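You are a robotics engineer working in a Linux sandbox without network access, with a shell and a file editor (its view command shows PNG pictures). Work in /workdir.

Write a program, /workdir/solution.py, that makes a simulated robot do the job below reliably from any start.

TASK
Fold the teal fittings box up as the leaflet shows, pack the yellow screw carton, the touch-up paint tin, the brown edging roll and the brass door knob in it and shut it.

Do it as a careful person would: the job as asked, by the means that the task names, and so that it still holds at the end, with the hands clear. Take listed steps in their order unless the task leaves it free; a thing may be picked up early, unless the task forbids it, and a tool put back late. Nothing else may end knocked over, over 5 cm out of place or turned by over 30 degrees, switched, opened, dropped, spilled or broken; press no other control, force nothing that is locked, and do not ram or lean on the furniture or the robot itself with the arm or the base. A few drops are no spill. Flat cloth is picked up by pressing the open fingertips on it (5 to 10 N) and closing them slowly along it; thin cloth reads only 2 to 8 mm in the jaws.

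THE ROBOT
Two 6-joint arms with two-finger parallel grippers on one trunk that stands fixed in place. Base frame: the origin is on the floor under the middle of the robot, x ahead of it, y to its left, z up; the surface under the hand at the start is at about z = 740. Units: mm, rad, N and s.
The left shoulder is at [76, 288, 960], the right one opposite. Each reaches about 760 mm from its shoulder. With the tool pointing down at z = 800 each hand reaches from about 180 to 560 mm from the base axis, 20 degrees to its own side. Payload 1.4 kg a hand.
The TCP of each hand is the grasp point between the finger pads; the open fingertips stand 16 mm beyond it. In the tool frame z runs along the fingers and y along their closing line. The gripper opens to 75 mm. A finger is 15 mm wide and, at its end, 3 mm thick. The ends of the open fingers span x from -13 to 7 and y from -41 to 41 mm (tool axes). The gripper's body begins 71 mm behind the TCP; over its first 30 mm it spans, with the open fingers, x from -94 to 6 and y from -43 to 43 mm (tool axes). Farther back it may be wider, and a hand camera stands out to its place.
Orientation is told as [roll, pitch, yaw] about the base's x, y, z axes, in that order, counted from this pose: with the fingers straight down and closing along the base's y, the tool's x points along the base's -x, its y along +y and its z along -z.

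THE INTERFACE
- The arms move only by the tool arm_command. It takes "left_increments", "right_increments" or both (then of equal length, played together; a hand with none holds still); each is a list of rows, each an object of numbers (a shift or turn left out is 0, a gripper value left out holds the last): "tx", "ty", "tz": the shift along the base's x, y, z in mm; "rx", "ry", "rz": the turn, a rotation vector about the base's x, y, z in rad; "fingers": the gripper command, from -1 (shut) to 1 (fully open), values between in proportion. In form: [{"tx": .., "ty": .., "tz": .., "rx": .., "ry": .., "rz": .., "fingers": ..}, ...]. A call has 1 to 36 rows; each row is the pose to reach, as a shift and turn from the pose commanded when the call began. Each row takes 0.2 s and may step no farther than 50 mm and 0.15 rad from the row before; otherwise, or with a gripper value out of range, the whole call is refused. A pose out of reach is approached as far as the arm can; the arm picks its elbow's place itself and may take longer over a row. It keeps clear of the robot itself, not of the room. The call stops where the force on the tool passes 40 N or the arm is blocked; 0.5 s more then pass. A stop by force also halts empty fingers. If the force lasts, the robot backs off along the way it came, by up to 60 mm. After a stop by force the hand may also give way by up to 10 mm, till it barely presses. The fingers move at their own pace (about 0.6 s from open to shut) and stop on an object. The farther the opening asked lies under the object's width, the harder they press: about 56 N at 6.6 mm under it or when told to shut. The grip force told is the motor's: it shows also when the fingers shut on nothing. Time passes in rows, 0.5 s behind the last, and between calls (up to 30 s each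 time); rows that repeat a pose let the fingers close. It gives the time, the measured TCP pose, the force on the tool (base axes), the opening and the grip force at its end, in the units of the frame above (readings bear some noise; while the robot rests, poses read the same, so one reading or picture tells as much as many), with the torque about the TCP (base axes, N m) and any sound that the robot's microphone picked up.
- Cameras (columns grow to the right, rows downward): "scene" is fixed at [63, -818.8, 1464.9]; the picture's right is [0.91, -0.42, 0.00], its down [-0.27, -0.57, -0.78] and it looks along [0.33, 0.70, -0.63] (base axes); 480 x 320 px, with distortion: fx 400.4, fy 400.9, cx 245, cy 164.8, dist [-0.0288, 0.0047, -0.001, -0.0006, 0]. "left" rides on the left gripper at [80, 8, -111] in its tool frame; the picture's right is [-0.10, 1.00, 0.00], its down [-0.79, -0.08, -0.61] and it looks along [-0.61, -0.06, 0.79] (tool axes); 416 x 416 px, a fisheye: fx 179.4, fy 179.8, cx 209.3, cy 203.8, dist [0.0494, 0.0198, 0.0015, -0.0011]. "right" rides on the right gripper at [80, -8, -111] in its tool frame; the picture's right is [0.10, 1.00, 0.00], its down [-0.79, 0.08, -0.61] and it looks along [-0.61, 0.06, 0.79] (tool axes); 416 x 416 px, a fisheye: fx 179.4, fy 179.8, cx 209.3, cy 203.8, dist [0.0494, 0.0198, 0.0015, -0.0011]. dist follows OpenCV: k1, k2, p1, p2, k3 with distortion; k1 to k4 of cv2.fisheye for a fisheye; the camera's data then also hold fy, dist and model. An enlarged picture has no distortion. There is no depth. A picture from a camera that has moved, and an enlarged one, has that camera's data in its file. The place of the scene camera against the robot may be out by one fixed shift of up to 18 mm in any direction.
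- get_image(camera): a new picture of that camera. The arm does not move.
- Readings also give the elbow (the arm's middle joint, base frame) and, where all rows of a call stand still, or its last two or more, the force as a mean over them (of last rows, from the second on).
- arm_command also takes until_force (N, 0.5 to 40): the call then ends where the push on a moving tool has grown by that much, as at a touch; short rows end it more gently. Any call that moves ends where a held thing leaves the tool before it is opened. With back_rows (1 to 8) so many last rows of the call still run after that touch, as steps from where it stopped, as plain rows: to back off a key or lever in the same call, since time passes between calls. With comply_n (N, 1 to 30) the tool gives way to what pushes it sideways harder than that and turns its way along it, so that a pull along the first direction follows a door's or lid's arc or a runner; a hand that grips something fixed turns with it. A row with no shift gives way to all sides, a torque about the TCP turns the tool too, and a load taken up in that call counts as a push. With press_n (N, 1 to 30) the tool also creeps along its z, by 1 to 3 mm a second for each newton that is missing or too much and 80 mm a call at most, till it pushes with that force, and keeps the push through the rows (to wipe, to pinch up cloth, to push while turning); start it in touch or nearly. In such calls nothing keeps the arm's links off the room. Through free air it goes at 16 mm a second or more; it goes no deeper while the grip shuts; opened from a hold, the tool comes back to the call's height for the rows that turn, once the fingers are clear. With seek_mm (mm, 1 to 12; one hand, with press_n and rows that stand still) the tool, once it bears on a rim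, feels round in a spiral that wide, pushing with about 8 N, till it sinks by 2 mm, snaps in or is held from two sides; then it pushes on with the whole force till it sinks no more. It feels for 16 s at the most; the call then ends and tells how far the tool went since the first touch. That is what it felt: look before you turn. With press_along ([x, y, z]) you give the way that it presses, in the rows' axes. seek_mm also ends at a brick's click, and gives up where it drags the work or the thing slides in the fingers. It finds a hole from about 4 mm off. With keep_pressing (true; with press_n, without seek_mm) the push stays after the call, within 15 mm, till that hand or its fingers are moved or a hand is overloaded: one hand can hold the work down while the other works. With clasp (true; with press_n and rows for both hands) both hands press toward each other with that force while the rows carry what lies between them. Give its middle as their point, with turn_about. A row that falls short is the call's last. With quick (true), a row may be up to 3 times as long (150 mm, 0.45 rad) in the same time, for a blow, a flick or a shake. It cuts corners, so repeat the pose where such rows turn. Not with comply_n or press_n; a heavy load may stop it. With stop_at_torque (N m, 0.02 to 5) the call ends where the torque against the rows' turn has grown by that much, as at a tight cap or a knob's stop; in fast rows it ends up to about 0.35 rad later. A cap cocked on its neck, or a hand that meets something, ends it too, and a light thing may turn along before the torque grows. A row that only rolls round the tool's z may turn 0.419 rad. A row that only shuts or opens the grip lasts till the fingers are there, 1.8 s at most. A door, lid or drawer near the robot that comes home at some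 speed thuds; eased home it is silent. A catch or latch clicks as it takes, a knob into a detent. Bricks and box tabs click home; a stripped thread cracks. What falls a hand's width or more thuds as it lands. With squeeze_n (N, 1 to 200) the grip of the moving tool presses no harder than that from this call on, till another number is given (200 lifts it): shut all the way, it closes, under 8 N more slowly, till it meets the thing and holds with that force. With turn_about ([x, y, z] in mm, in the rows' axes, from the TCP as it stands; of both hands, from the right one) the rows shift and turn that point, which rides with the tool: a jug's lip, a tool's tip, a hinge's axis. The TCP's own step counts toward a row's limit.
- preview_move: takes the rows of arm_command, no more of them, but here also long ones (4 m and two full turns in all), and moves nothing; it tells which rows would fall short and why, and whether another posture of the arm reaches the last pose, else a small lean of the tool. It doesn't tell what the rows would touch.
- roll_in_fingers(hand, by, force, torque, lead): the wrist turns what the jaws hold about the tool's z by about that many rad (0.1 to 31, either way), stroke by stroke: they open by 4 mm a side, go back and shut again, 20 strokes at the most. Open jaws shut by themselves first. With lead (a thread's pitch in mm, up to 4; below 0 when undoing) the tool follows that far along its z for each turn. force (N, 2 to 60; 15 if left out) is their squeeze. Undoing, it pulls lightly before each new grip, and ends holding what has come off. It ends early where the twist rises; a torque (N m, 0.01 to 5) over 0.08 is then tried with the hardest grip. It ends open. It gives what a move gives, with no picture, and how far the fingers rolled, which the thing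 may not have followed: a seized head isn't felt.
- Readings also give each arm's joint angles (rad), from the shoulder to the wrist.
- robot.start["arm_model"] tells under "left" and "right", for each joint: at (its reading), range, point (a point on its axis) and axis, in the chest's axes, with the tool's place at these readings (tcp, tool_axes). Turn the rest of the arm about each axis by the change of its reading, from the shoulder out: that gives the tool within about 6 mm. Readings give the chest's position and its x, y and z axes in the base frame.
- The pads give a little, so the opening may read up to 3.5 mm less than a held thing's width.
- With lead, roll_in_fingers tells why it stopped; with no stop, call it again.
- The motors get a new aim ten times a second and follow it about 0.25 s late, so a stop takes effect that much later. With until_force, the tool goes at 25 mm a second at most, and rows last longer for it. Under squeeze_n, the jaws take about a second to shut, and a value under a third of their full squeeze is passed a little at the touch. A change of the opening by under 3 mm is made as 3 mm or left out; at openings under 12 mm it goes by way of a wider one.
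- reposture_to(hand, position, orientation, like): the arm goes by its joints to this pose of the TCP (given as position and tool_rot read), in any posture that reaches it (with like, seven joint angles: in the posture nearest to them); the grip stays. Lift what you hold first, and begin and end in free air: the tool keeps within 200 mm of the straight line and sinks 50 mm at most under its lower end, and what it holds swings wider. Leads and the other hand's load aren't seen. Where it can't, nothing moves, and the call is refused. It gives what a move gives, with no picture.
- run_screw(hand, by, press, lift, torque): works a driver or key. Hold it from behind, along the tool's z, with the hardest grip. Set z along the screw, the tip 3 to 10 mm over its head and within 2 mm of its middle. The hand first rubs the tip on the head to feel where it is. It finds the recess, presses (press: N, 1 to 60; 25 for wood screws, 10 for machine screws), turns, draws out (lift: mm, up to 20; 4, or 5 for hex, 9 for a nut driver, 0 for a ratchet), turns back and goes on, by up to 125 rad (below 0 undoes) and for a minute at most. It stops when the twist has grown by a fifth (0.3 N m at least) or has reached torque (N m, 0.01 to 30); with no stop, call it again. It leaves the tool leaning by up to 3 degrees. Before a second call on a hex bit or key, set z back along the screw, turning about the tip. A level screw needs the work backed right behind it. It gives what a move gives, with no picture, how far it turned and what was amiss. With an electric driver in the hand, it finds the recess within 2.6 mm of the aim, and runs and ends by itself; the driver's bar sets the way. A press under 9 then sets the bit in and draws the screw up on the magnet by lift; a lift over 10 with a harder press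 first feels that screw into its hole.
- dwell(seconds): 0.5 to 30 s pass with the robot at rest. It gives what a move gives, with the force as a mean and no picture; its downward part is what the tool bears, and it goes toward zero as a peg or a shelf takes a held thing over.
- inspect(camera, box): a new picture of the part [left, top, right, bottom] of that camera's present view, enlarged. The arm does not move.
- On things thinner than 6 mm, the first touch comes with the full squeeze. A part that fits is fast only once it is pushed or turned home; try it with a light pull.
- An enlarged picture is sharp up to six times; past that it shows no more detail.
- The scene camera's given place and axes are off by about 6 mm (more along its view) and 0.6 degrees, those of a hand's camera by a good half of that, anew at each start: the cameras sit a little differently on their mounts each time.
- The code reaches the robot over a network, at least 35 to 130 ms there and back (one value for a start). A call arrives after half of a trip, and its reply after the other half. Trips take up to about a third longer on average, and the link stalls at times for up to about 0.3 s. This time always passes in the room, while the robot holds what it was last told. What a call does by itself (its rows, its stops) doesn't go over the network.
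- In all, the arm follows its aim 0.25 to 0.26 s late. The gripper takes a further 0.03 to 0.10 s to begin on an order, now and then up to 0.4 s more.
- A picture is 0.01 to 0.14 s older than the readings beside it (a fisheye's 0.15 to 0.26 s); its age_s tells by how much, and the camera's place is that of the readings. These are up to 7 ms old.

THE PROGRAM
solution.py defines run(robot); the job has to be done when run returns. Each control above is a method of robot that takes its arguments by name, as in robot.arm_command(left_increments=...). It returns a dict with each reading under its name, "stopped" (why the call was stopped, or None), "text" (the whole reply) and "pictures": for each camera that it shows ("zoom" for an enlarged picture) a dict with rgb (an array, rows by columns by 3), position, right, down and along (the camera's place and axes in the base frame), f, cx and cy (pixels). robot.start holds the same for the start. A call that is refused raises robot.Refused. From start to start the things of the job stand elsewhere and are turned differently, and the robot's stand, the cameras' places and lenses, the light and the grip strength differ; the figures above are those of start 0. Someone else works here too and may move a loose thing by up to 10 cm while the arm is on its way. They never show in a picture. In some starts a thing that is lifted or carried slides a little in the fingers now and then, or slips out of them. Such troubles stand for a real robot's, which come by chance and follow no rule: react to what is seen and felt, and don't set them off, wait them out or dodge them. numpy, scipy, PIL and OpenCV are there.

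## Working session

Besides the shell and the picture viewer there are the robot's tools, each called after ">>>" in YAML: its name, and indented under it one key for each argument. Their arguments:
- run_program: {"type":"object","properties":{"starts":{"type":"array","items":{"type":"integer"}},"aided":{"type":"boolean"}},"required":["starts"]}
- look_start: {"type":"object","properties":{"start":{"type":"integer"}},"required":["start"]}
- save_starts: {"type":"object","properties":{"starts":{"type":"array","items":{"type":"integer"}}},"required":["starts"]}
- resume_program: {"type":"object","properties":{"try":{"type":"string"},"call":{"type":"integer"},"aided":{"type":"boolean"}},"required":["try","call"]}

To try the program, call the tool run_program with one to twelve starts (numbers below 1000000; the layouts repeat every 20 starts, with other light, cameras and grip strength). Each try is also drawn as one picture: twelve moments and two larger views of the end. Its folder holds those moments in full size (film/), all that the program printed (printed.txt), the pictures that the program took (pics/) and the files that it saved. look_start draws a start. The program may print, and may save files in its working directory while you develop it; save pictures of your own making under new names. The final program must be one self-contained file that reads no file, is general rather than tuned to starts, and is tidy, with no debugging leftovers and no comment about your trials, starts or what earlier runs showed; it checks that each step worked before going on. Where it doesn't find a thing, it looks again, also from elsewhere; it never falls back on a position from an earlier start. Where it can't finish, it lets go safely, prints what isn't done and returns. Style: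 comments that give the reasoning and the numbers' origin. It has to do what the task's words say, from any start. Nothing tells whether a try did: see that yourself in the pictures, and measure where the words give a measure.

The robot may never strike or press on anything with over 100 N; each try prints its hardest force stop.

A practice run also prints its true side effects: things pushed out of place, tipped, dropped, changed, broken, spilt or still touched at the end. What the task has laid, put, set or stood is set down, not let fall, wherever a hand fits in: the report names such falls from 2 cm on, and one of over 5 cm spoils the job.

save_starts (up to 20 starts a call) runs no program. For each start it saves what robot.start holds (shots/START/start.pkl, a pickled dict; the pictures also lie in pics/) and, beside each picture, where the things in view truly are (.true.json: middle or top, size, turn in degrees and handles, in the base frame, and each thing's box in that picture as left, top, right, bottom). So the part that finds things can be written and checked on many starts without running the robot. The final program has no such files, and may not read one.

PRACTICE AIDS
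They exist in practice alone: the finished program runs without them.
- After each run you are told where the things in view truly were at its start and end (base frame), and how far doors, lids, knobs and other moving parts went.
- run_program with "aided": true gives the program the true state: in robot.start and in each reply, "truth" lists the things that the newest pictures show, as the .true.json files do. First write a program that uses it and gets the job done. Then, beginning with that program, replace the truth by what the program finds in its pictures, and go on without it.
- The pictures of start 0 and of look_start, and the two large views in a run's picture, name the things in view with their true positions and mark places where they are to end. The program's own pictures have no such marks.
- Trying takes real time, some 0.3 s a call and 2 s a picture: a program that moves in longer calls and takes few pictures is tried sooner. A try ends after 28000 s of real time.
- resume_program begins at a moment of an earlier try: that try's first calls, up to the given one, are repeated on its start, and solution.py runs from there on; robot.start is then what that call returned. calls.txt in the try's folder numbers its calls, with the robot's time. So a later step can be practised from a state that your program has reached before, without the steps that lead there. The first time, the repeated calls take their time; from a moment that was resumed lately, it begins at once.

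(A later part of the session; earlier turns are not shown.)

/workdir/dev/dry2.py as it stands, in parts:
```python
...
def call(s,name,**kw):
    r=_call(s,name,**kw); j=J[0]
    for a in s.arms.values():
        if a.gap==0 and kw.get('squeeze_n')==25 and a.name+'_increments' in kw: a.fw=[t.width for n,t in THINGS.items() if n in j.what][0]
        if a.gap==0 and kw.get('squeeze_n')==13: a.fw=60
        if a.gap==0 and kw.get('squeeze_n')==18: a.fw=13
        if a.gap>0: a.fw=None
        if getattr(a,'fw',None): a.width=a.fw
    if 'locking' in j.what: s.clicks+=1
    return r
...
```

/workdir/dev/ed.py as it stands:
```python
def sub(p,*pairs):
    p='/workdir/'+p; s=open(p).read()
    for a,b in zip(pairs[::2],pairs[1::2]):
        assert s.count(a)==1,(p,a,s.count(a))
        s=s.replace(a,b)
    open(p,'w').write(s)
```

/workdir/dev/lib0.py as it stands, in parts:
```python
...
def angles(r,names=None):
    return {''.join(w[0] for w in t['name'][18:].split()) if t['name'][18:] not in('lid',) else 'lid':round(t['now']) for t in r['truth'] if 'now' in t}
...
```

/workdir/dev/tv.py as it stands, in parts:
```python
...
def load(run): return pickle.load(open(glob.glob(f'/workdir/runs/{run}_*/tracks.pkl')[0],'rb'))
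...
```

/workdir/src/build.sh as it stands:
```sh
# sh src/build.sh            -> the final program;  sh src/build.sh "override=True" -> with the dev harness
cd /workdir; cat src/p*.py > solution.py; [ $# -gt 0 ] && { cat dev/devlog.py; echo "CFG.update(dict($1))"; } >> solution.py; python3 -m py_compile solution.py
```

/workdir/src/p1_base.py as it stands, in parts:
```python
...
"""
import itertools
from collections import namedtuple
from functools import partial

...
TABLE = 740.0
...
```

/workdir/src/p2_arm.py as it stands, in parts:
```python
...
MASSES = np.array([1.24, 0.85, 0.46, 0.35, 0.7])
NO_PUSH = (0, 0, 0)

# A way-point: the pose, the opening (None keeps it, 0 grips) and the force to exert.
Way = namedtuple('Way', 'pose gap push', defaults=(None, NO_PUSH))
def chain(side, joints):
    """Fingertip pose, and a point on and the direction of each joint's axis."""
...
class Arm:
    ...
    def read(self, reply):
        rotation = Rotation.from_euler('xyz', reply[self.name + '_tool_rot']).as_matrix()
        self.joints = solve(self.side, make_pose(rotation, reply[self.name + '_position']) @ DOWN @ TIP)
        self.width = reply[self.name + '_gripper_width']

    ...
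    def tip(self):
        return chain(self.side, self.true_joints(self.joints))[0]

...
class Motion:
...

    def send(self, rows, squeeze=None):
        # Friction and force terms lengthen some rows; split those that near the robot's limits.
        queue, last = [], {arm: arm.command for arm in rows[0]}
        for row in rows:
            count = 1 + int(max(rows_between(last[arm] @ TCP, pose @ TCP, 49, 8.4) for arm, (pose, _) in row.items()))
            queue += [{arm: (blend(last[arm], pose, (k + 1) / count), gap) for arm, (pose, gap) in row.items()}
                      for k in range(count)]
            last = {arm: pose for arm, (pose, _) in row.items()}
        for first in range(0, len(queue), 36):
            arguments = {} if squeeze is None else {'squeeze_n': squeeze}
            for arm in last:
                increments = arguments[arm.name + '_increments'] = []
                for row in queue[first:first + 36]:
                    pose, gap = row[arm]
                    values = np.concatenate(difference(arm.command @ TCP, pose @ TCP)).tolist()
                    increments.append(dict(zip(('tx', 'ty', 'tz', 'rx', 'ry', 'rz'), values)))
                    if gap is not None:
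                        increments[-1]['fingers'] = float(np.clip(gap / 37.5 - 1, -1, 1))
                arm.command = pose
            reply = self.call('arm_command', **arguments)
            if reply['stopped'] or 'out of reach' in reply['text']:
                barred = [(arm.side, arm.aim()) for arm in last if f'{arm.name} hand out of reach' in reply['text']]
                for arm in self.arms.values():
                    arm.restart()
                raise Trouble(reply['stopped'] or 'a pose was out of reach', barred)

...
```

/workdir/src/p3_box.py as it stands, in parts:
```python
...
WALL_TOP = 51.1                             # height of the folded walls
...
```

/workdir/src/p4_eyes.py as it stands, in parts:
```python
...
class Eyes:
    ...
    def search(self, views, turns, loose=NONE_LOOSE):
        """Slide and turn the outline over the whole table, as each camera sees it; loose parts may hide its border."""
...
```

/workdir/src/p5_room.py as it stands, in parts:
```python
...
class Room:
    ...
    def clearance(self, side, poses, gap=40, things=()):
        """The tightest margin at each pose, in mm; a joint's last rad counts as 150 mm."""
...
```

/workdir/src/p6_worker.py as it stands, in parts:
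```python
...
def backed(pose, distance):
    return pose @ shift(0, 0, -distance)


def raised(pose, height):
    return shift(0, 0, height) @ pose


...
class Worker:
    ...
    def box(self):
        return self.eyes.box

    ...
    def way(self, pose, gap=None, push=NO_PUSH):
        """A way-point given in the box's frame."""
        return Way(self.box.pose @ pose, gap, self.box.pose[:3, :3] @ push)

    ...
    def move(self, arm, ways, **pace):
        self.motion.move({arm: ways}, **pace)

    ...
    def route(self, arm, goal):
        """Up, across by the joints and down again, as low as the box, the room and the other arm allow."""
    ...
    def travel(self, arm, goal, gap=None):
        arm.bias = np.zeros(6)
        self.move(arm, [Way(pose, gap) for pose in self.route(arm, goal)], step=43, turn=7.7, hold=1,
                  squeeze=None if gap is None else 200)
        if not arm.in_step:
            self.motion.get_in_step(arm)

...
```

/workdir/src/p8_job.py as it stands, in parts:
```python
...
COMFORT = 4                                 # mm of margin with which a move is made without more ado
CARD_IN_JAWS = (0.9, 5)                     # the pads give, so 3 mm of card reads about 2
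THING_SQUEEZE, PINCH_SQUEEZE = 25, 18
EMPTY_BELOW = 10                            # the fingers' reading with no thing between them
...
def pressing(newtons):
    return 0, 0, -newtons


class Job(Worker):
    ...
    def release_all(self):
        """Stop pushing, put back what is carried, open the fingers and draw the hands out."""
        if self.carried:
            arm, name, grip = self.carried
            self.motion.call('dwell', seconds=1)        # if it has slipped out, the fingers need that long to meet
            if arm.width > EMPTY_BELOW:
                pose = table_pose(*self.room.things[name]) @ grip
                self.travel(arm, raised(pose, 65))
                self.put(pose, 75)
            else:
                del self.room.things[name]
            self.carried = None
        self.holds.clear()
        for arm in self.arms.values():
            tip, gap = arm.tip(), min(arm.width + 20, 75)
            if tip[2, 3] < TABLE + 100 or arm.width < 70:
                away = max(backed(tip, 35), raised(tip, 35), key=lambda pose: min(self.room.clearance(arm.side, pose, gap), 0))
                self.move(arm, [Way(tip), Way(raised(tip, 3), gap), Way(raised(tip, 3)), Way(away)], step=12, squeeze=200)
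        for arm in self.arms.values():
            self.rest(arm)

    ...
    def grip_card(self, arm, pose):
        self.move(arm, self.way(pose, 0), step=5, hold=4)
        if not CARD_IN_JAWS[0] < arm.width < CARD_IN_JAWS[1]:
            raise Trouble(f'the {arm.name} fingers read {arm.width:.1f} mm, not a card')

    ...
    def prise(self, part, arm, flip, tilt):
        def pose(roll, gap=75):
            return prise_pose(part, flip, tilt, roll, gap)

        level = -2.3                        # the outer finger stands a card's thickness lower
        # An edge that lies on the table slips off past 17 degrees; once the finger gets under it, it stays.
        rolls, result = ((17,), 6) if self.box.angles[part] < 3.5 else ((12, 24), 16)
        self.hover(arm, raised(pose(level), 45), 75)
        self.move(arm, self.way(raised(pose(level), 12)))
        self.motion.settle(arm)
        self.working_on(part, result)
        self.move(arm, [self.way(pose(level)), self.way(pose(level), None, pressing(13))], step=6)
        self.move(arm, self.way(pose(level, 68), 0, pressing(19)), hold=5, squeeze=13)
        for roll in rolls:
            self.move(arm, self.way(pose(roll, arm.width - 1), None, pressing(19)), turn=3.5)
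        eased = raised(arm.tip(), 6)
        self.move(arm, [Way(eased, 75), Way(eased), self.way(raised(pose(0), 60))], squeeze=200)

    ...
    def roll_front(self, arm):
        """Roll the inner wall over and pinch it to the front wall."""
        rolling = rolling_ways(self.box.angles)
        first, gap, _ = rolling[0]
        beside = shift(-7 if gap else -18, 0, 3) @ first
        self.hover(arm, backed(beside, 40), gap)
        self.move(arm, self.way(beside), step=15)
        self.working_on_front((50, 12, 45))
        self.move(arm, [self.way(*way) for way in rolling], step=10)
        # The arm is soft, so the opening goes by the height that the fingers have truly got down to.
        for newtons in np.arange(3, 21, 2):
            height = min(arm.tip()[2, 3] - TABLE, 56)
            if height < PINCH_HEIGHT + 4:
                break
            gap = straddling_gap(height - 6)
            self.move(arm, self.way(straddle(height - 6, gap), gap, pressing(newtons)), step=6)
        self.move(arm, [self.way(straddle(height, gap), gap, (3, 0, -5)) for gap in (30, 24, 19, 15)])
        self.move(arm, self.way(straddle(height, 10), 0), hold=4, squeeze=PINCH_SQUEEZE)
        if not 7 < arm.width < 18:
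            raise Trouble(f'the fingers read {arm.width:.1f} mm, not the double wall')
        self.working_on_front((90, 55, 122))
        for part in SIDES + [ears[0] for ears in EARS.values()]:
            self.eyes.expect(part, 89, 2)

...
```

```bash
cd /workdir; grep -n -A48 -m1 "press<lock_front" runs/059_start1/full.txt | cut -c1-170; sed -n 8,40p runs/065_start2/full.txt | cut -c1-150 | grep -i prise
```

```text
282:336 press<lock_front<form_front l 36,26,11 lag -0,0,-0 F 0,1,2 w0.0 
283-337 press<lock_front<form_front l 35,25,3 lag -1,3,-2 F -3,5,16 w0.0 
284-338 travel<travel<hover l 35,25,3 lag -0,3,-2 F -2,4,16 w0.0 
285-338 travel<travel<hover r -191,-75,81 lag 0,-1,1 F 2,-2,-1 w0.0 
286-339 see glance<hover<roll_front OK 184,7 at 478,44,38 by 1,1,0 err 4,19,2
287-340 roll_front<lock_front<form_front l 34,25,3 lag -0,3,-2 F -1,4,16 w0.0 
288-340 roll_front<lock_front<form_front r -178,-61,45 lag -2,-1,-2 F -0,-2,3 w0.0 
289-341 roll_front<lock_front<form_front l 34,25,3 lag -0,3,-2 F -0,4,16 w0.0 fw90.7 wt50.3 iw40.6
290-341 roll_front<lock_front<form_front r -66,-64,61 lag 3,-1,-2 F -3,1,3 w49.8 fw90.7 wt50.3 iw40.6
291-342 roll_front<lock_front<form_front l 34,25,3 lag -0,3,-2 F -0,3,16 w0.0 fw90.8 wt60.5 iw39.7
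292-342 roll_front<lock_front<form_front r -65,-66,50 lag 4,1,3 F 1,0,6 w46.7 fw90.8 wt60.5 iw39.7
293-343 roll_front<lock_front<form_front l 34,25,3 lag -0,3,-2 F -0,3,15 w0.0 fw90.7 wt63.5 iw47.2
294-343 roll_front<lock_front<form_front r -65,-66,48 lag 3,1,0 F -3,2,6 w46.7 fw90.7 wt63.5 iw47.2
295-344 roll_front<lock_front<form_front l 34,25,3 lag -0,3,-2 F -0,3,16 w0.0 fw89.5 wt74.8 iw55.7
296-344 roll_front<lock_front<form_front r -65,-66,42 lag 0,1,-6 F -2,1,6 w46.7 fw89.5 wt74.8 iw55.7
297-345 roll_front<lock_front<form_front l 34,25,3 lag -0,3,-2 F -1,4,16 w0.0 fw87.5 wt87.4 iw55.2
298-345 roll_front<lock_front<form_front r -65,-66,30 lag 7,-1,-18 F 5,0,2 w40.0 fw87.5 wt87.4 iw55.2
299-346 roll_front<lock_front<form_front l 34,25,3 lag 0,3,-2 F -2,3,17 w0.0 fw89.2 wt72.5 iw99.7
300-346 roll_front<lock_front<form_front r -70,-66,11 lag 4,-1,-3 F 2,-2,2 w15.4 fw89.2 wt72.5 iw99.7
301-347 roll_front<lock_front<form_front l 34,25,3 lag 0,3,-2 F -2,3,16 w0.0 fw89.9 wt70.6 iw109.5
302-347 roll_front<lock_front<form_front r -73,-66,11 lag 3,-1,-3 F 4,0,-3 w8.8 fw89.9 wt70.6 iw109.5
303-348 lock_front<form_front<stepped l 34,25,3 lag 0,3,-2 F 1,3,16 w0.0 fw89.9 wt70.6 iw109.5
304-348 lock_front<form_front<stepped r -72,-66,11 lag 2,-1,-3 F 0,1,-3 w8.8 fw89.9 wt70.6 iw109.5
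305-349 lift_off<lock_front<form_front l 34,28,71 lag 1,1,-2 F -1,-1,-2 w0.0 fw89.9 wt71.3 iw108.9
306-350 travel<travel<hover l -71,68,79 lag -1,4,-0 F 2,-3,-1 w0.0 fw89.9 wt71.4 iw108.8
307-351 see glance<hover<press OK 73,2 at 478,42,38 by 1,-1,0 err 3,18,2 wt 55/71.4* iw 122/108.8*
308-352 press<lock_front<form_front l -71,68,62 lag 0,1,1 F 1,-0,2 w0.0 fw89.9 wt71.4 iw108.8
309-353 press<lock_front<form_front l -71,68,54 lag -1,8,-6 F 0,0,26 w0.0 fw89.9 wt71.8 iw108.4
310-354 lock_front<form_front<stepped l -71,68,54 lag -0,7,-8 F -0,2,24 w0.0 fw90.1 wt88.6 iw90.6
311-354 lock_front<form_front<stepped r -72,-65,11 lag 1,-1,-3 F -1,1,-1 w14.7 fw90.1 wt88.6 iw90.6
312-354 !! lock_front<form_front<stepped ['heard: click, click']
313-354 ['heard: click, click']
314-355 lock_front<form_front<stepped l -71,68,54 lag -0,7,-8 F 0,2,25 w0.0 fw90.2 wt89.2 iw89.9
315-355 lock_front<form_front<stepped r -72,-65,81 lag 1,-2,-2 F -1,0,-3 w29.8 fw90.2 wt89.2 iw89.9
316-356 lift_off<lock_front<form_front l -71,75,116 lag -1,1,-1 F 1,1,-2 w0.0 fw89.4 wt89.3 iw89.9
317-359 see look<lock_front<form_front OK 476,1 at 477,42,38 by -1,0,-0 err 2,18,2
318-359 -- folding the left wing in 684.5
319-360 travel<travel<rest l 110,407,120 lag -2,3,-1 F -4,-0,-1 w75.0 
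320-361 travel<travel<hover r -18,-100,61 lag 3,-0,2 F -0,0,1 w39.8 
321-362 see glance<hover<take_hold OK 160,0 at 477,42,39 by -0,-1,0 err 2,18,3
322-363 take_hold<bring<raise_panel r 0,-98,27 lag -0,1,-1 F -8,2,1 w39.8 
323-364 grip_card<take_hold<bring r 0,-98,27 lag 2,1,-0 F -5,1,0 w1.9 
324-365 bring<raise_panel<stepped r -179,-37,27 lag -1,-0,-1 F 3,-2,-2 w1.9 
325-368 see look<bring<raise_panel OK 472,6 at 290,-30,45 by -0,-0,0 err 7,12,2
326-369 let_go<travel<rest r -28,-100,79 lag -0,-0,0 F 4,-0,-2 w74.6 
327-370 travel<travel<rest r -269,-297,120 lag 0,1,-1 F 1,4,1 w74.6 
328-371 travel<travel<hover l 205,101,48 lag 0,0,0 F 1,-0,2 w75.0 
329-372 see glance<hover<prise OK 99,0 at 291,-32,45 by 1,-2,0 err 8,10,2
330-373 prise<raise_panel<stepped l 205,102,15 lag 1,2,-1 F 0,1,2 w75.0 
122 prise<raise_panel<stepped l -0,-114,63 lag 1,2,-1 F -3,8,-1 w74.9 rs6.6
127 see glance<hover<prise OK 108,2 at 317,59,15 by -1,-0,0 err -9,2,1
128 prise<raise_panel<stepped l -0,-114,14 lag -0,1,-3 F -1,3,2 w74.9 
129 settle<prise<raise_panel l -0,-114,12 lag -1,2,-1 F -2,5,-2 w74.9 
130 settle<prise<raise_panel l -3,-114,13 lag 3,-4,1 F 2,-3,-1 w74.9 
131 prise<raise_panel<stepped l -0,-114,2 lag -1,-1,-2 F -2,3,16 w74.9 rs6.6
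132 prise<raise_panel<stepped l -0,-110,2 lag -1,-1,-3 F 1,-6,17 w64.6 rs6.7
133 prise<raise_panel<stepped l -0,-107,10 lag -2,-4,-3 F 2,-6,16 w57.8 rs26.8
134 prise<raise_panel<stepped l -0,-102,15 lag -3,-7,-4 F -0,-6,15 w49.8 rs37.3
135 prise<raise_panel<stepped l -0,-114,63 lag 1,1,-2 F -1,2,-1 w74.9 rs14.6
```

```bash
cd /workdir; for r in 059_start1 060_start6 065_start2; do echo $r; grep "prise<raise" runs/$r/full.txt | grep -v "settle\|see\|travel" | grep -E "F [-0-9]+,[-0-9]+,(1[0-9]|2[0-9]|[5-9]) " | awk '{print $1,$3,$6,$8,$9,$10}' | paste -sd'|' | sed 's/|\([0-9]* [lr] [-0-9,]* [-0-9,]* w7[45]\)/\n\1/g'; done
```

```text
059_start1
136 l -4,0,-1 -3,0,16 w74.9 ls0.0|137 l -4,2,-2 -1,3,21 w66.6 ls0.1|138 l -4,2,-2 0,5,19 w60.5 ls26.5
146 l -3,2,-0 -3,4,18 w74.9 ls7.7|147 l -3,2,-1 -0,2,22 w63.8 ls7.7|148 l -3,3,-0 0,4,20 w61.4 ls27.5|149 l -4,4,-1 1,6,18 w52.8 ls40.1
184 r -2,-2,1 -4,3,18 w75.0 rs1.3|185 r -2,-5,0 -3,-2,22 w65.1 rs1.2|186 r -2,-4,-0 -3,-6,20 w63.0 rs26.8|194 r -1,-2,0 -2,1,17 w72.8 rs7.4|195 r -2,-5,-0 -4,-3,22 w63.5 rs7.4|196 r -2,-5,-0 -4,-6,21 w61.4 rs26.2|197 r -2,-5,-0 -2,-7,20 w57.4 rs42.7
375 l -1,0,1 0,-2,19 w74.9 lw0.9|376 l -1,3,-0 -0,6,23 w66.6 lw0.9|377 l -2,2,-0 1,4,20 w64.2 lw24.5|378 l -2,-4,-4 -0,-2,15 w42.6 lw9.1
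388 l 0,1,0 -2,2,19 w74.9 lw9.1|389 l -0,2,-0 -0,3,22 w66.6 lw9.1|390 l 0,2,0 1,5,18 w62.2 lw34.4|391 l -1,5,-2 0,1,14 w48.6 lw44.0
437 r -3,2,0 3,-0,16 w74.6 rw1.1|438 r -4,-4,-2 -0,-3,17 w68.8 rw1.4|439 r -4,-2,-3 2,-3,18 w65.3 rw31.2|448 r -2,-1,-0 2,1,16 w73.3 rw10.1|449 r -3,-5,-2 -1,-2,17 w65.0 rw10.0|450 r -3,-4,-3 -3,-3,18 w61.6 rw31.7|451 r -3,-5,-3 -3,-3,17 w53.9 rw50.8
509 l 0,0,-1 -2,6,17 w74.9 flap0.4|510 l 3,0,-1 3,-3,17 w66.4 flap0.3|511 l -4,0,-5 1,-3,16 w47.0 flap7.1
519 l 0,2,-1 -1,3,17 w74.9 flap7.1|520 l 3,3,-2 2,-2,16 w66.2 flap7.6|521 l 2,2,-3 4,-3,18 w62.7 flap30.5|522 l 2,1,-2 2,5,24 w55.4 flap50.3
060_start6
104 l 0,-0,-1 0,-1,17 w74.3 ls0.0|105 l -0,1,-2 1,2,21 w66.6 ls0.0|106 l -1,-0,-2 1,5,18 w63.4 ls26.0
116 l 1,-0,-1 0,-1,15 w74.8 ls7.0|117 l 0,2,-2 0,2,19 w67.0 ls6.9|118 l 0,1,-2 0,5,19 w65.1 ls25.5|119 l 0,2,-2 3,4,15 w56.1 ls39.6
154 r -2,2,-1 -0,-0,18 w75.0 rs1.2|155 r -2,-1,-2 -1,-3,21 w66.4 rs1.1|156 r -2,0,-2 -2,-4,20 w63.6 rs26.4
166 r -0,-0,-2 1,-0,17 w75.0 rs7.3|167 r -0,-3,-2 0,-2,20 w65.9 rs7.3|168 r -1,-1,-2 -2,-7,20 w64.5 rs26.1|169 r -0,-2,-2 1,-3,18 w57.5 rs42.8
065_start2
119 l -1,2,-0 -2,5,14 w74.9 rs0.1|120 l -1,0,-2 1,-3,16 w66.9 rs0.5|121 l -1,2,-5 1,-4,18 w49.8 rs6.6
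131 l -1,-1,-2 -2,3,16 w74.9 rs6.6|132 l -1,-1,-3 1,-6,17 w64.6 rs6.7|133 l -2,-4,-3 2,-6,16 w57.8 rs26.8|134 l -3,-7,-4 -0,-6,15 w49.8 rs37.3
171 l -0,0,-0 -0,-1,15 w74.9 ls1.2|172 l -0,2,-1 1,3,18 w66.9 ls1.2|173 l -0,0,-2 0,4,16 w52.1 ls8.2
182 l 0,3,-1 0,-1,15 w74.9 ls8.2|183 l -0,4,-2 1,4,18 w65.0 ls8.2|184 l 0,8,-1 1,3,16 w55.5 ls28.3|185 l -1,12,-4 2,3,11 w36.9 ls9.5
195 l -1,3,-1 -2,0,16 w74.9 ls9.4|196 l -1,3,-1 0,3,19 w65.4 ls9.5|197 l -1,6,-1 2,4,15 w56.6 ls30.2|198 l -2,13,-2 2,2,15 w44.5 ls37.7
```

```bash
cd /workdir; python3 - <<'EOF'
exec(open('dev/ed.py').read())
sub('src/p1_base.py','import itertools\n','import itertools\nimport re\n')
sub('src/p2_arm.py','''    def send(self, rows, squeeze=None):
''','''    def send(self, rows, squeeze=None, resumes=2):
        gripping = [arm.name for arm in self.arms.values()
                    if arm.gap == 0 and arm.width > EMPTY_JAWS and rows[-1].get(arm, (None, None))[1] is None]
''')
sub('src/p2_arm.py','''            if reply['stopped'] or 'out of reach' in reply['text']:
''','''            # A springy panel that brushes both fingers also counts as held, but it does no harm when that leaves them.
            parted = re.search(r'row (\\d+) \\((\\w+) hand\\): the held thing left', reply['stopped'] or '')
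            if parted and parted[2] not in gripping and resumes:
                commands = {arm: (arm.command, None) for arm in self.arms.values()}
                for arm in self.arms.values():
                    arm.command, arm.in_step = chain(arm.side, arm.joints)[0], False
                rest = queue[min(first + int(parted[1]), len(queue)) - 1:]
                return self.send([{**commands, **row} for row in rest], squeeze, resumes - 1)
            if reply['stopped'] or 'out of reach' in reply['text']:
''')
sub('src/p2_arm.py','''NO_PUSH = (0, 0, 0)
''','''NO_PUSH = (0, 0, 0)
EMPTY_JAWS = 0.9                            # shut fingers read less than this; the pads give, so 3 mm of card reads about 2
''')
sub('src/p8_job.py','''CARD_IN_JAWS = (0.9, 5)                     # the pads give, so 3 mm of card reads about 2
''','''SKEWED_CARD = 6.5                           # the most that the fingers read with one card between them
''')
sub('src/p8_job.py','if not CARD_IN_JAWS[0] < arm.width < CARD_IN_JAWS[1]:','if not EMPTY_JAWS < arm.width < SKEWED_CARD:')
sub('src/p8_job.py','''        for roll in rolls:
            self.move(arm, self.way(pose(roll, arm.width - 1), None, pressing(19)), turn=3.5)
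''','''        # The more the hand rolls, the more its squeeze unloads the inner finger, which must not slide.
        for roll in rolls:
            self.move(arm, self.way(pose(roll, arm.width - 1), None, pressing(23)), turn=3.5)
''')
sub('src/p8_job.py','''        rolls, result = ((17,), 6) if self.box.angles[part] < 3.5 else ((12, 24), 16)
''','''        rolls, squeeze, result = ((17,), 13, 6) if self.box.angles[part] < 3.5 else ((12, 24), 11, 16)
''')
sub('src/p8_job.py','hold=5, squeeze=13)','hold=5, squeeze=squeeze)')
sub('src/p8_job.py','np.arange(3, 21, 2)','np.arange(3, 26, 2)')
sub('src/p8_job.py','''                away = max(backed(tip, 35), raised(tip, 35), key=lambda pose: min(self.room.clearance(arm.side, pose, gap), 0))
''','''                far = max(35, TABLE + WALL_TOP + 15 - tip[2, 3])
                away = max(backed(tip, far), raised(tip, far), key=lambda pose: min(self.room.clearance(arm.side, pose, gap), 0))
''')
sub('src/p6_worker.py','''        self.move(arm, [Way(pose, gap) for pose in self.route(arm, goal)], step=43, turn=7.7, hold=1,
                  squeeze=None if gap is None else 200)
''','''        up, *onward = self.route(arm, goal)
        self.move(arm, [Way(up)] + [Way(pose, gap) for pose in onward], step=43, turn=7.7, hold=1,
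                  squeeze=None if gap is None else 200)
''')
s=open('dev/dry2.py').read().replace("kw.get('squeeze_n')==13","kw.get('squeeze_n') in (11,13)")
open('dev/dry2.py','w').write(s)
EOF
sed -n 175,215p src/p2_arm.py; python3 -c "
import pickle; print(sorted(pickle.load(open('runs/065_start2/ck.pkl','rb')))[:30])"; head -5 runs/065_start2/calls.txt; grep -c . runs/065_start2/calls.txt
```

```text
                    if arm.gap == 0 and arm.width > EMPTY_JAWS and rows[-1].get(arm, (None, None))[1] is None]
        # Friction and force terms lengthen some rows; split those that near the robot's limits.
        queue, last = [], {arm: arm.command for arm in rows[0]}
        for row in rows:
            count = 1 + int(max(rows_between(last[arm] @ TCP, pose @ TCP, 49, 8.4) for arm, (pose, _) in row.items()))
            queue += [{arm: (blend(last[arm], pose, (k + 1) / count), gap) for arm, (pose, gap) in row.items()}
                      for k in range(count)]
            last = {arm: pose for arm, (pose, _) in row.items()}
        for first in range(0, len(queue), 36):
            arguments = {} if squeeze is None else {'squeeze_n': squeeze}
            for arm in last:
                increments = arguments[arm.name + '_increments'] = []
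                for row in queue[first:first + 36]:
                    pose, gap = row[arm]
                    values = np.concatenate(difference(arm.command @ TCP, pose @ TCP)).tolist()
                    increments.append(dict(zip(('tx', 'ty', 'tz', 'rx', 'ry', 'rz'), values)))
                    if gap is not None:
                        increments[-1]['fingers'] = float(np.clip(gap / 37.5 - 1, -1, 1))
                arm.command = pose
            reply = self.call('arm_command', **arguments)
            # A springy panel that brushes both fingers also counts as held, but it does no harm when that leaves them.
            parted = re.search(r'row (\d+) \((\w+) hand\): the held thing left', reply['stopped'] or '')
            if parted and parted[2] not in gripping and resumes:
                commands = {arm: (arm.command, None) for arm in self.arms.values()}
                for arm in self.arms.values():
                    arm.command, arm.in_step = chain(arm.side, arm.joints)[0], False
                rest = queue[min(first + int(parted[1]), len(queue)) - 1:]
                return self.send([{**commands, **row} for row in rest], squeeze, resumes - 1)
            if reply['stopped'] or 'out of reach' in reply['text']:
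                barred = [(arm.side, arm.aim()) for arm in last if f'{arm.name} hand out of reach' in reply['text']]
                for arm in self.arms.values():
                    arm.restart()
                raise Trouble(reply['stopped'] or 'a pose was out of reach', barred)

    def settle(self, arm, within=2.2):
        """Creep up on the aim by what the readings say is missing."""
        for _ in range(2):
            if norm(arm.lag()) < within:
                return
            missing = arm.wanted - arm.joints
            missing[abs(missing) < 0.001] = 0
[115, 125, 138, 151, 165, 177, 189, 202, 214, 236, 252, 263, 280, 291, 314, 349, 377, 414, 441, 476, 503]
1 0.8 s reposture_to
2 1.5 s reposture_to
3 4.6 s arm_command
4 6.5 s arm_command
5 6.5 s get_image
521
```

```bash
cd /workdir; sh src/build.sh "override=False,resume=('065',314),troubles=5,verbose=True"
```

```text
(no output)
```

>>> resume_program:
  try: "065_start2"
  call: 314
  aided: true

```text
start 2: the program ran to its end; ended at 950 s after 208 calls; force stops 2, the hardest at 40 N; side effects: none; picture: runs/066_start2/film.png
truly, at the start (base frame, mm): teal fittings box middle [326.0, 55.0, 741.0], turned -76.0 degrees; yellow screw carton middle [374.0, 353.0, 752.0], turned 126.0 degrees; teal fittings box inside top [328.0, 55.0, 743.0], turned -76.0 degrees; touch-up paint tin middle [319.0, 249.0, 755.0], turned 159.0 degrees; brown edging roll middle [223.0, -197.0, 751.0], turned -22.0 degrees; brass door knob middle [489.0, -233.0, 753.0], turned -134.0 degrees; teal fittings box right side middle [356.0, -62.0, 741.0], turned to 0.0 degrees (shut 90.0, open 0.0); teal fittings box right front ear middle [257.0, -87.0, 741.0], turned to -0.0 degrees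 (shut 90.0, open 0.0); teal fittings box right back ear middle [453.0, -37.0, 741.0], turned to 0.0 degrees (shut 90.0, open 0.0); teal fittings box front wall middle [228.0, 30.0, 741.0], turned to -0.0 degrees (shut 90.0, open 0.0); teal fittings box left side middle [296.0, 172.0, 741.0], turned to 0.0 degrees (shut 90.0, open 0.0); teal fittings box left back ear middle [393.0, 196.0, 741.0], turned to 0.0 degrees (shut 90.0, open 0.0); teal fittings box wall top middle [202.0, 23.0, 741.0], turned to -0.0 degrees (shut 90.0, open 0.0); teal fittings box inner wall middle [176.0, 16.0, 741.0], turned to 0.0 degrees (shut 90.0, open 0.0); teal fittings box back wall middle [424.0, 79.0, 741.0], turned to -0.0 degrees (shut 90.0, open 0.0); teal fittings box left front ear middle [197.0, 146.0, 741.0], turned to -0.0 degrees (shut 90.0, open 0.0)
truly, at the end (base frame, mm): teal fittings box middle [314.0, -93.0, 741.0], turned -32.0 degrees; yellow screw carton middle [369.0, 394.0, 752.0], turned -162.0 degrees; touch-up paint tin middle [493.0, 395.0, 755.0], turned 172.0 degrees; brown edging roll middle [348.0, -402.0, 751.0], turned -42.0 degrees; brass door knob middle [483.0, -404.0, 753.0], turned -148.0 degrees; teal fittings box right lid wing middle [512.0, 19.0, 742.0], turned to 0.9 degrees (shut 90.0, open 0.0); teal fittings box lid middle [417.0, 74.0, 742.0], turned to -0.2 degrees (shut 90.0, open 0.0); teal fittings box lid flap middle [464.0, 152.0, 742.0], turned to 0.4 degrees (shut 90.0, open 0.0); teal fittings box right back ear middle [413.0, -66.0, 766.0], turned to 86.1 degrees (shut 90.0, open 0.0); teal fittings box back wall middle [367.0, -7.0, 742.0], turned to 0.2 degrees (shut 90.0, open 0.0); teal fittings box left lid wing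 middle [339.0, 125.0, 760.0], turned to 87.2 degrees (shut 90.0, open 0.0); teal fittings box left back ear middle [294.0, 8.0, 766.0], turned to 85.8 degrees (shut 90.0, open 0.0); teal fittings box right side middle [396.0, -144.0, 766.0], turned to 89.0 degrees (shut 90.0, open 0.0); teal fittings box left side middle [231.0, -42.0, 766.0], turned to 89.0 degrees (shut 90.0, open 0.0); teal fittings box wall top middle [275.0, -156.0, 790.0], turned to 86.5 degrees (shut 90.0, open 0.0); teal fittings box front wall middle [274.0, -159.0, 766.0], turned to 89.4 degrees (shut 90.0, open 0.0)
truly, parts that move: teal fittings box right side turns from 90 (shut) to 0 (open) degrees: 0 at the start, 0 to 142.3 on the way, 89 at the end; teal fittings box right front ear turns from 90 (shut) to 0 (open) degrees: -0 at the start, -12.9 to 145.1 on the way, 89.6 at the end; teal fittings box right back ear turns from 90 (shut) to 0 (open) degrees: 0 at the start, -13.2 to 145.8 on the way, 86.1 at the end; teal fittings box front wall turns from 90 (shut) to 0 (open) degrees: -0 at the start, -0 to 90.6 on the way, 89.4 at the end; teal fittings box left side turns from 90 (shut) to 0 (open) degrees: 0 at the start, 0 to 143.4 on the way, 89 at the end; teal fittings box left back ear turns from 90 (shut) to 0 (open) degrees: 0 at the start, -16.2 to 144.9 on the way, 85.8 at the end; teal fittings box wall top turns from 90 (shut) to 0 (open) degrees: -0 at the start, -0 to 86.7 on the way, 86.5 at the end; teal fittings box inner wall turns from 90 (shut) to 0 (open) degrees: 0 at the start, 0 to 124.5 on the way, 92.6 at the end
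olding the left wing in: stopped in row 3 (left hand): the force on the tool passed its limit at 40 N (the readings are from after the stop); the commanded pose is now the measured one
472 !! grip_card<crease<fold ['stopped in row 2 (left hand): the force on the tool passed its limit a']
472 TROUBLE folding the left wing in stopped in row 2 (left hand): the force on the tool passed its limit at 40 N (the readings are from after the stop); the commanded pose is now the measured one
folding the left wing in: stopped in row 2 (left hand): the force on the tool passed its limit at 40 N (the readings are from after the stop); the commanded pose is now the measured one
522 TROUBLE folding the right wing in the left hand cannot reach there
folding the right wing in: the left hand cannot reach there
folding the right wing in: the left hand cannot reach there
folding the right wing in: the left hand cannot reach there
folding the right wing in: the left hand cannot reach there
folding the right wing in: the left hand cannot reach there
folding the right wing in: the left hand cannot reach there
folding the right wing in: the left hand cannot reach there
folding the right wing in: the left hand cannot reach there
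folding the right wing in: the left hand cannot reach there
folding the right wing in: the left hand cannot reach there
folding the right wing in: the left hand cannot reach there
folding the right wing in: the left hand cannot reach there
folding the right wing in: the left hand cannot reach there
folding the right wing in: the left hand cannot reach there
folding the right wing in: the left hand cannot reach there
folding the right wing in: the left hand cannot reach there
folding the right wing in: the left hand cannot reach there
folding the right wing in: the left hand cannot reach there
folding the right wing in: the left hand cannot reach there
folding the right wing in: the left hand cannot reach there
Not done: folding the right wing in, folding the flap in, raising the back wall, packing the screw carton, packing the paint tin, packing the edging roll, packing the door knob, shutting the lid
letting go: the left hand cannot reach there
letting go: the left hand cannot reach there
letting go: the left hand cannot reach there
calls 522 real 817 sim 950.4 {'arm_c': '142,651', 'get_i': '49,72', 'inspe': '12,11', 'repos': '4,4', 'dwell': '1,39'} truth fw89.4 wt86.5 iw92.6 bw0.2 lid-0.2 flap0.4 ls89.0 lfe89.6 lbe85.8 lw87.2 rs89.0 rfe89.6 rbe86.1 rw0.9
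```

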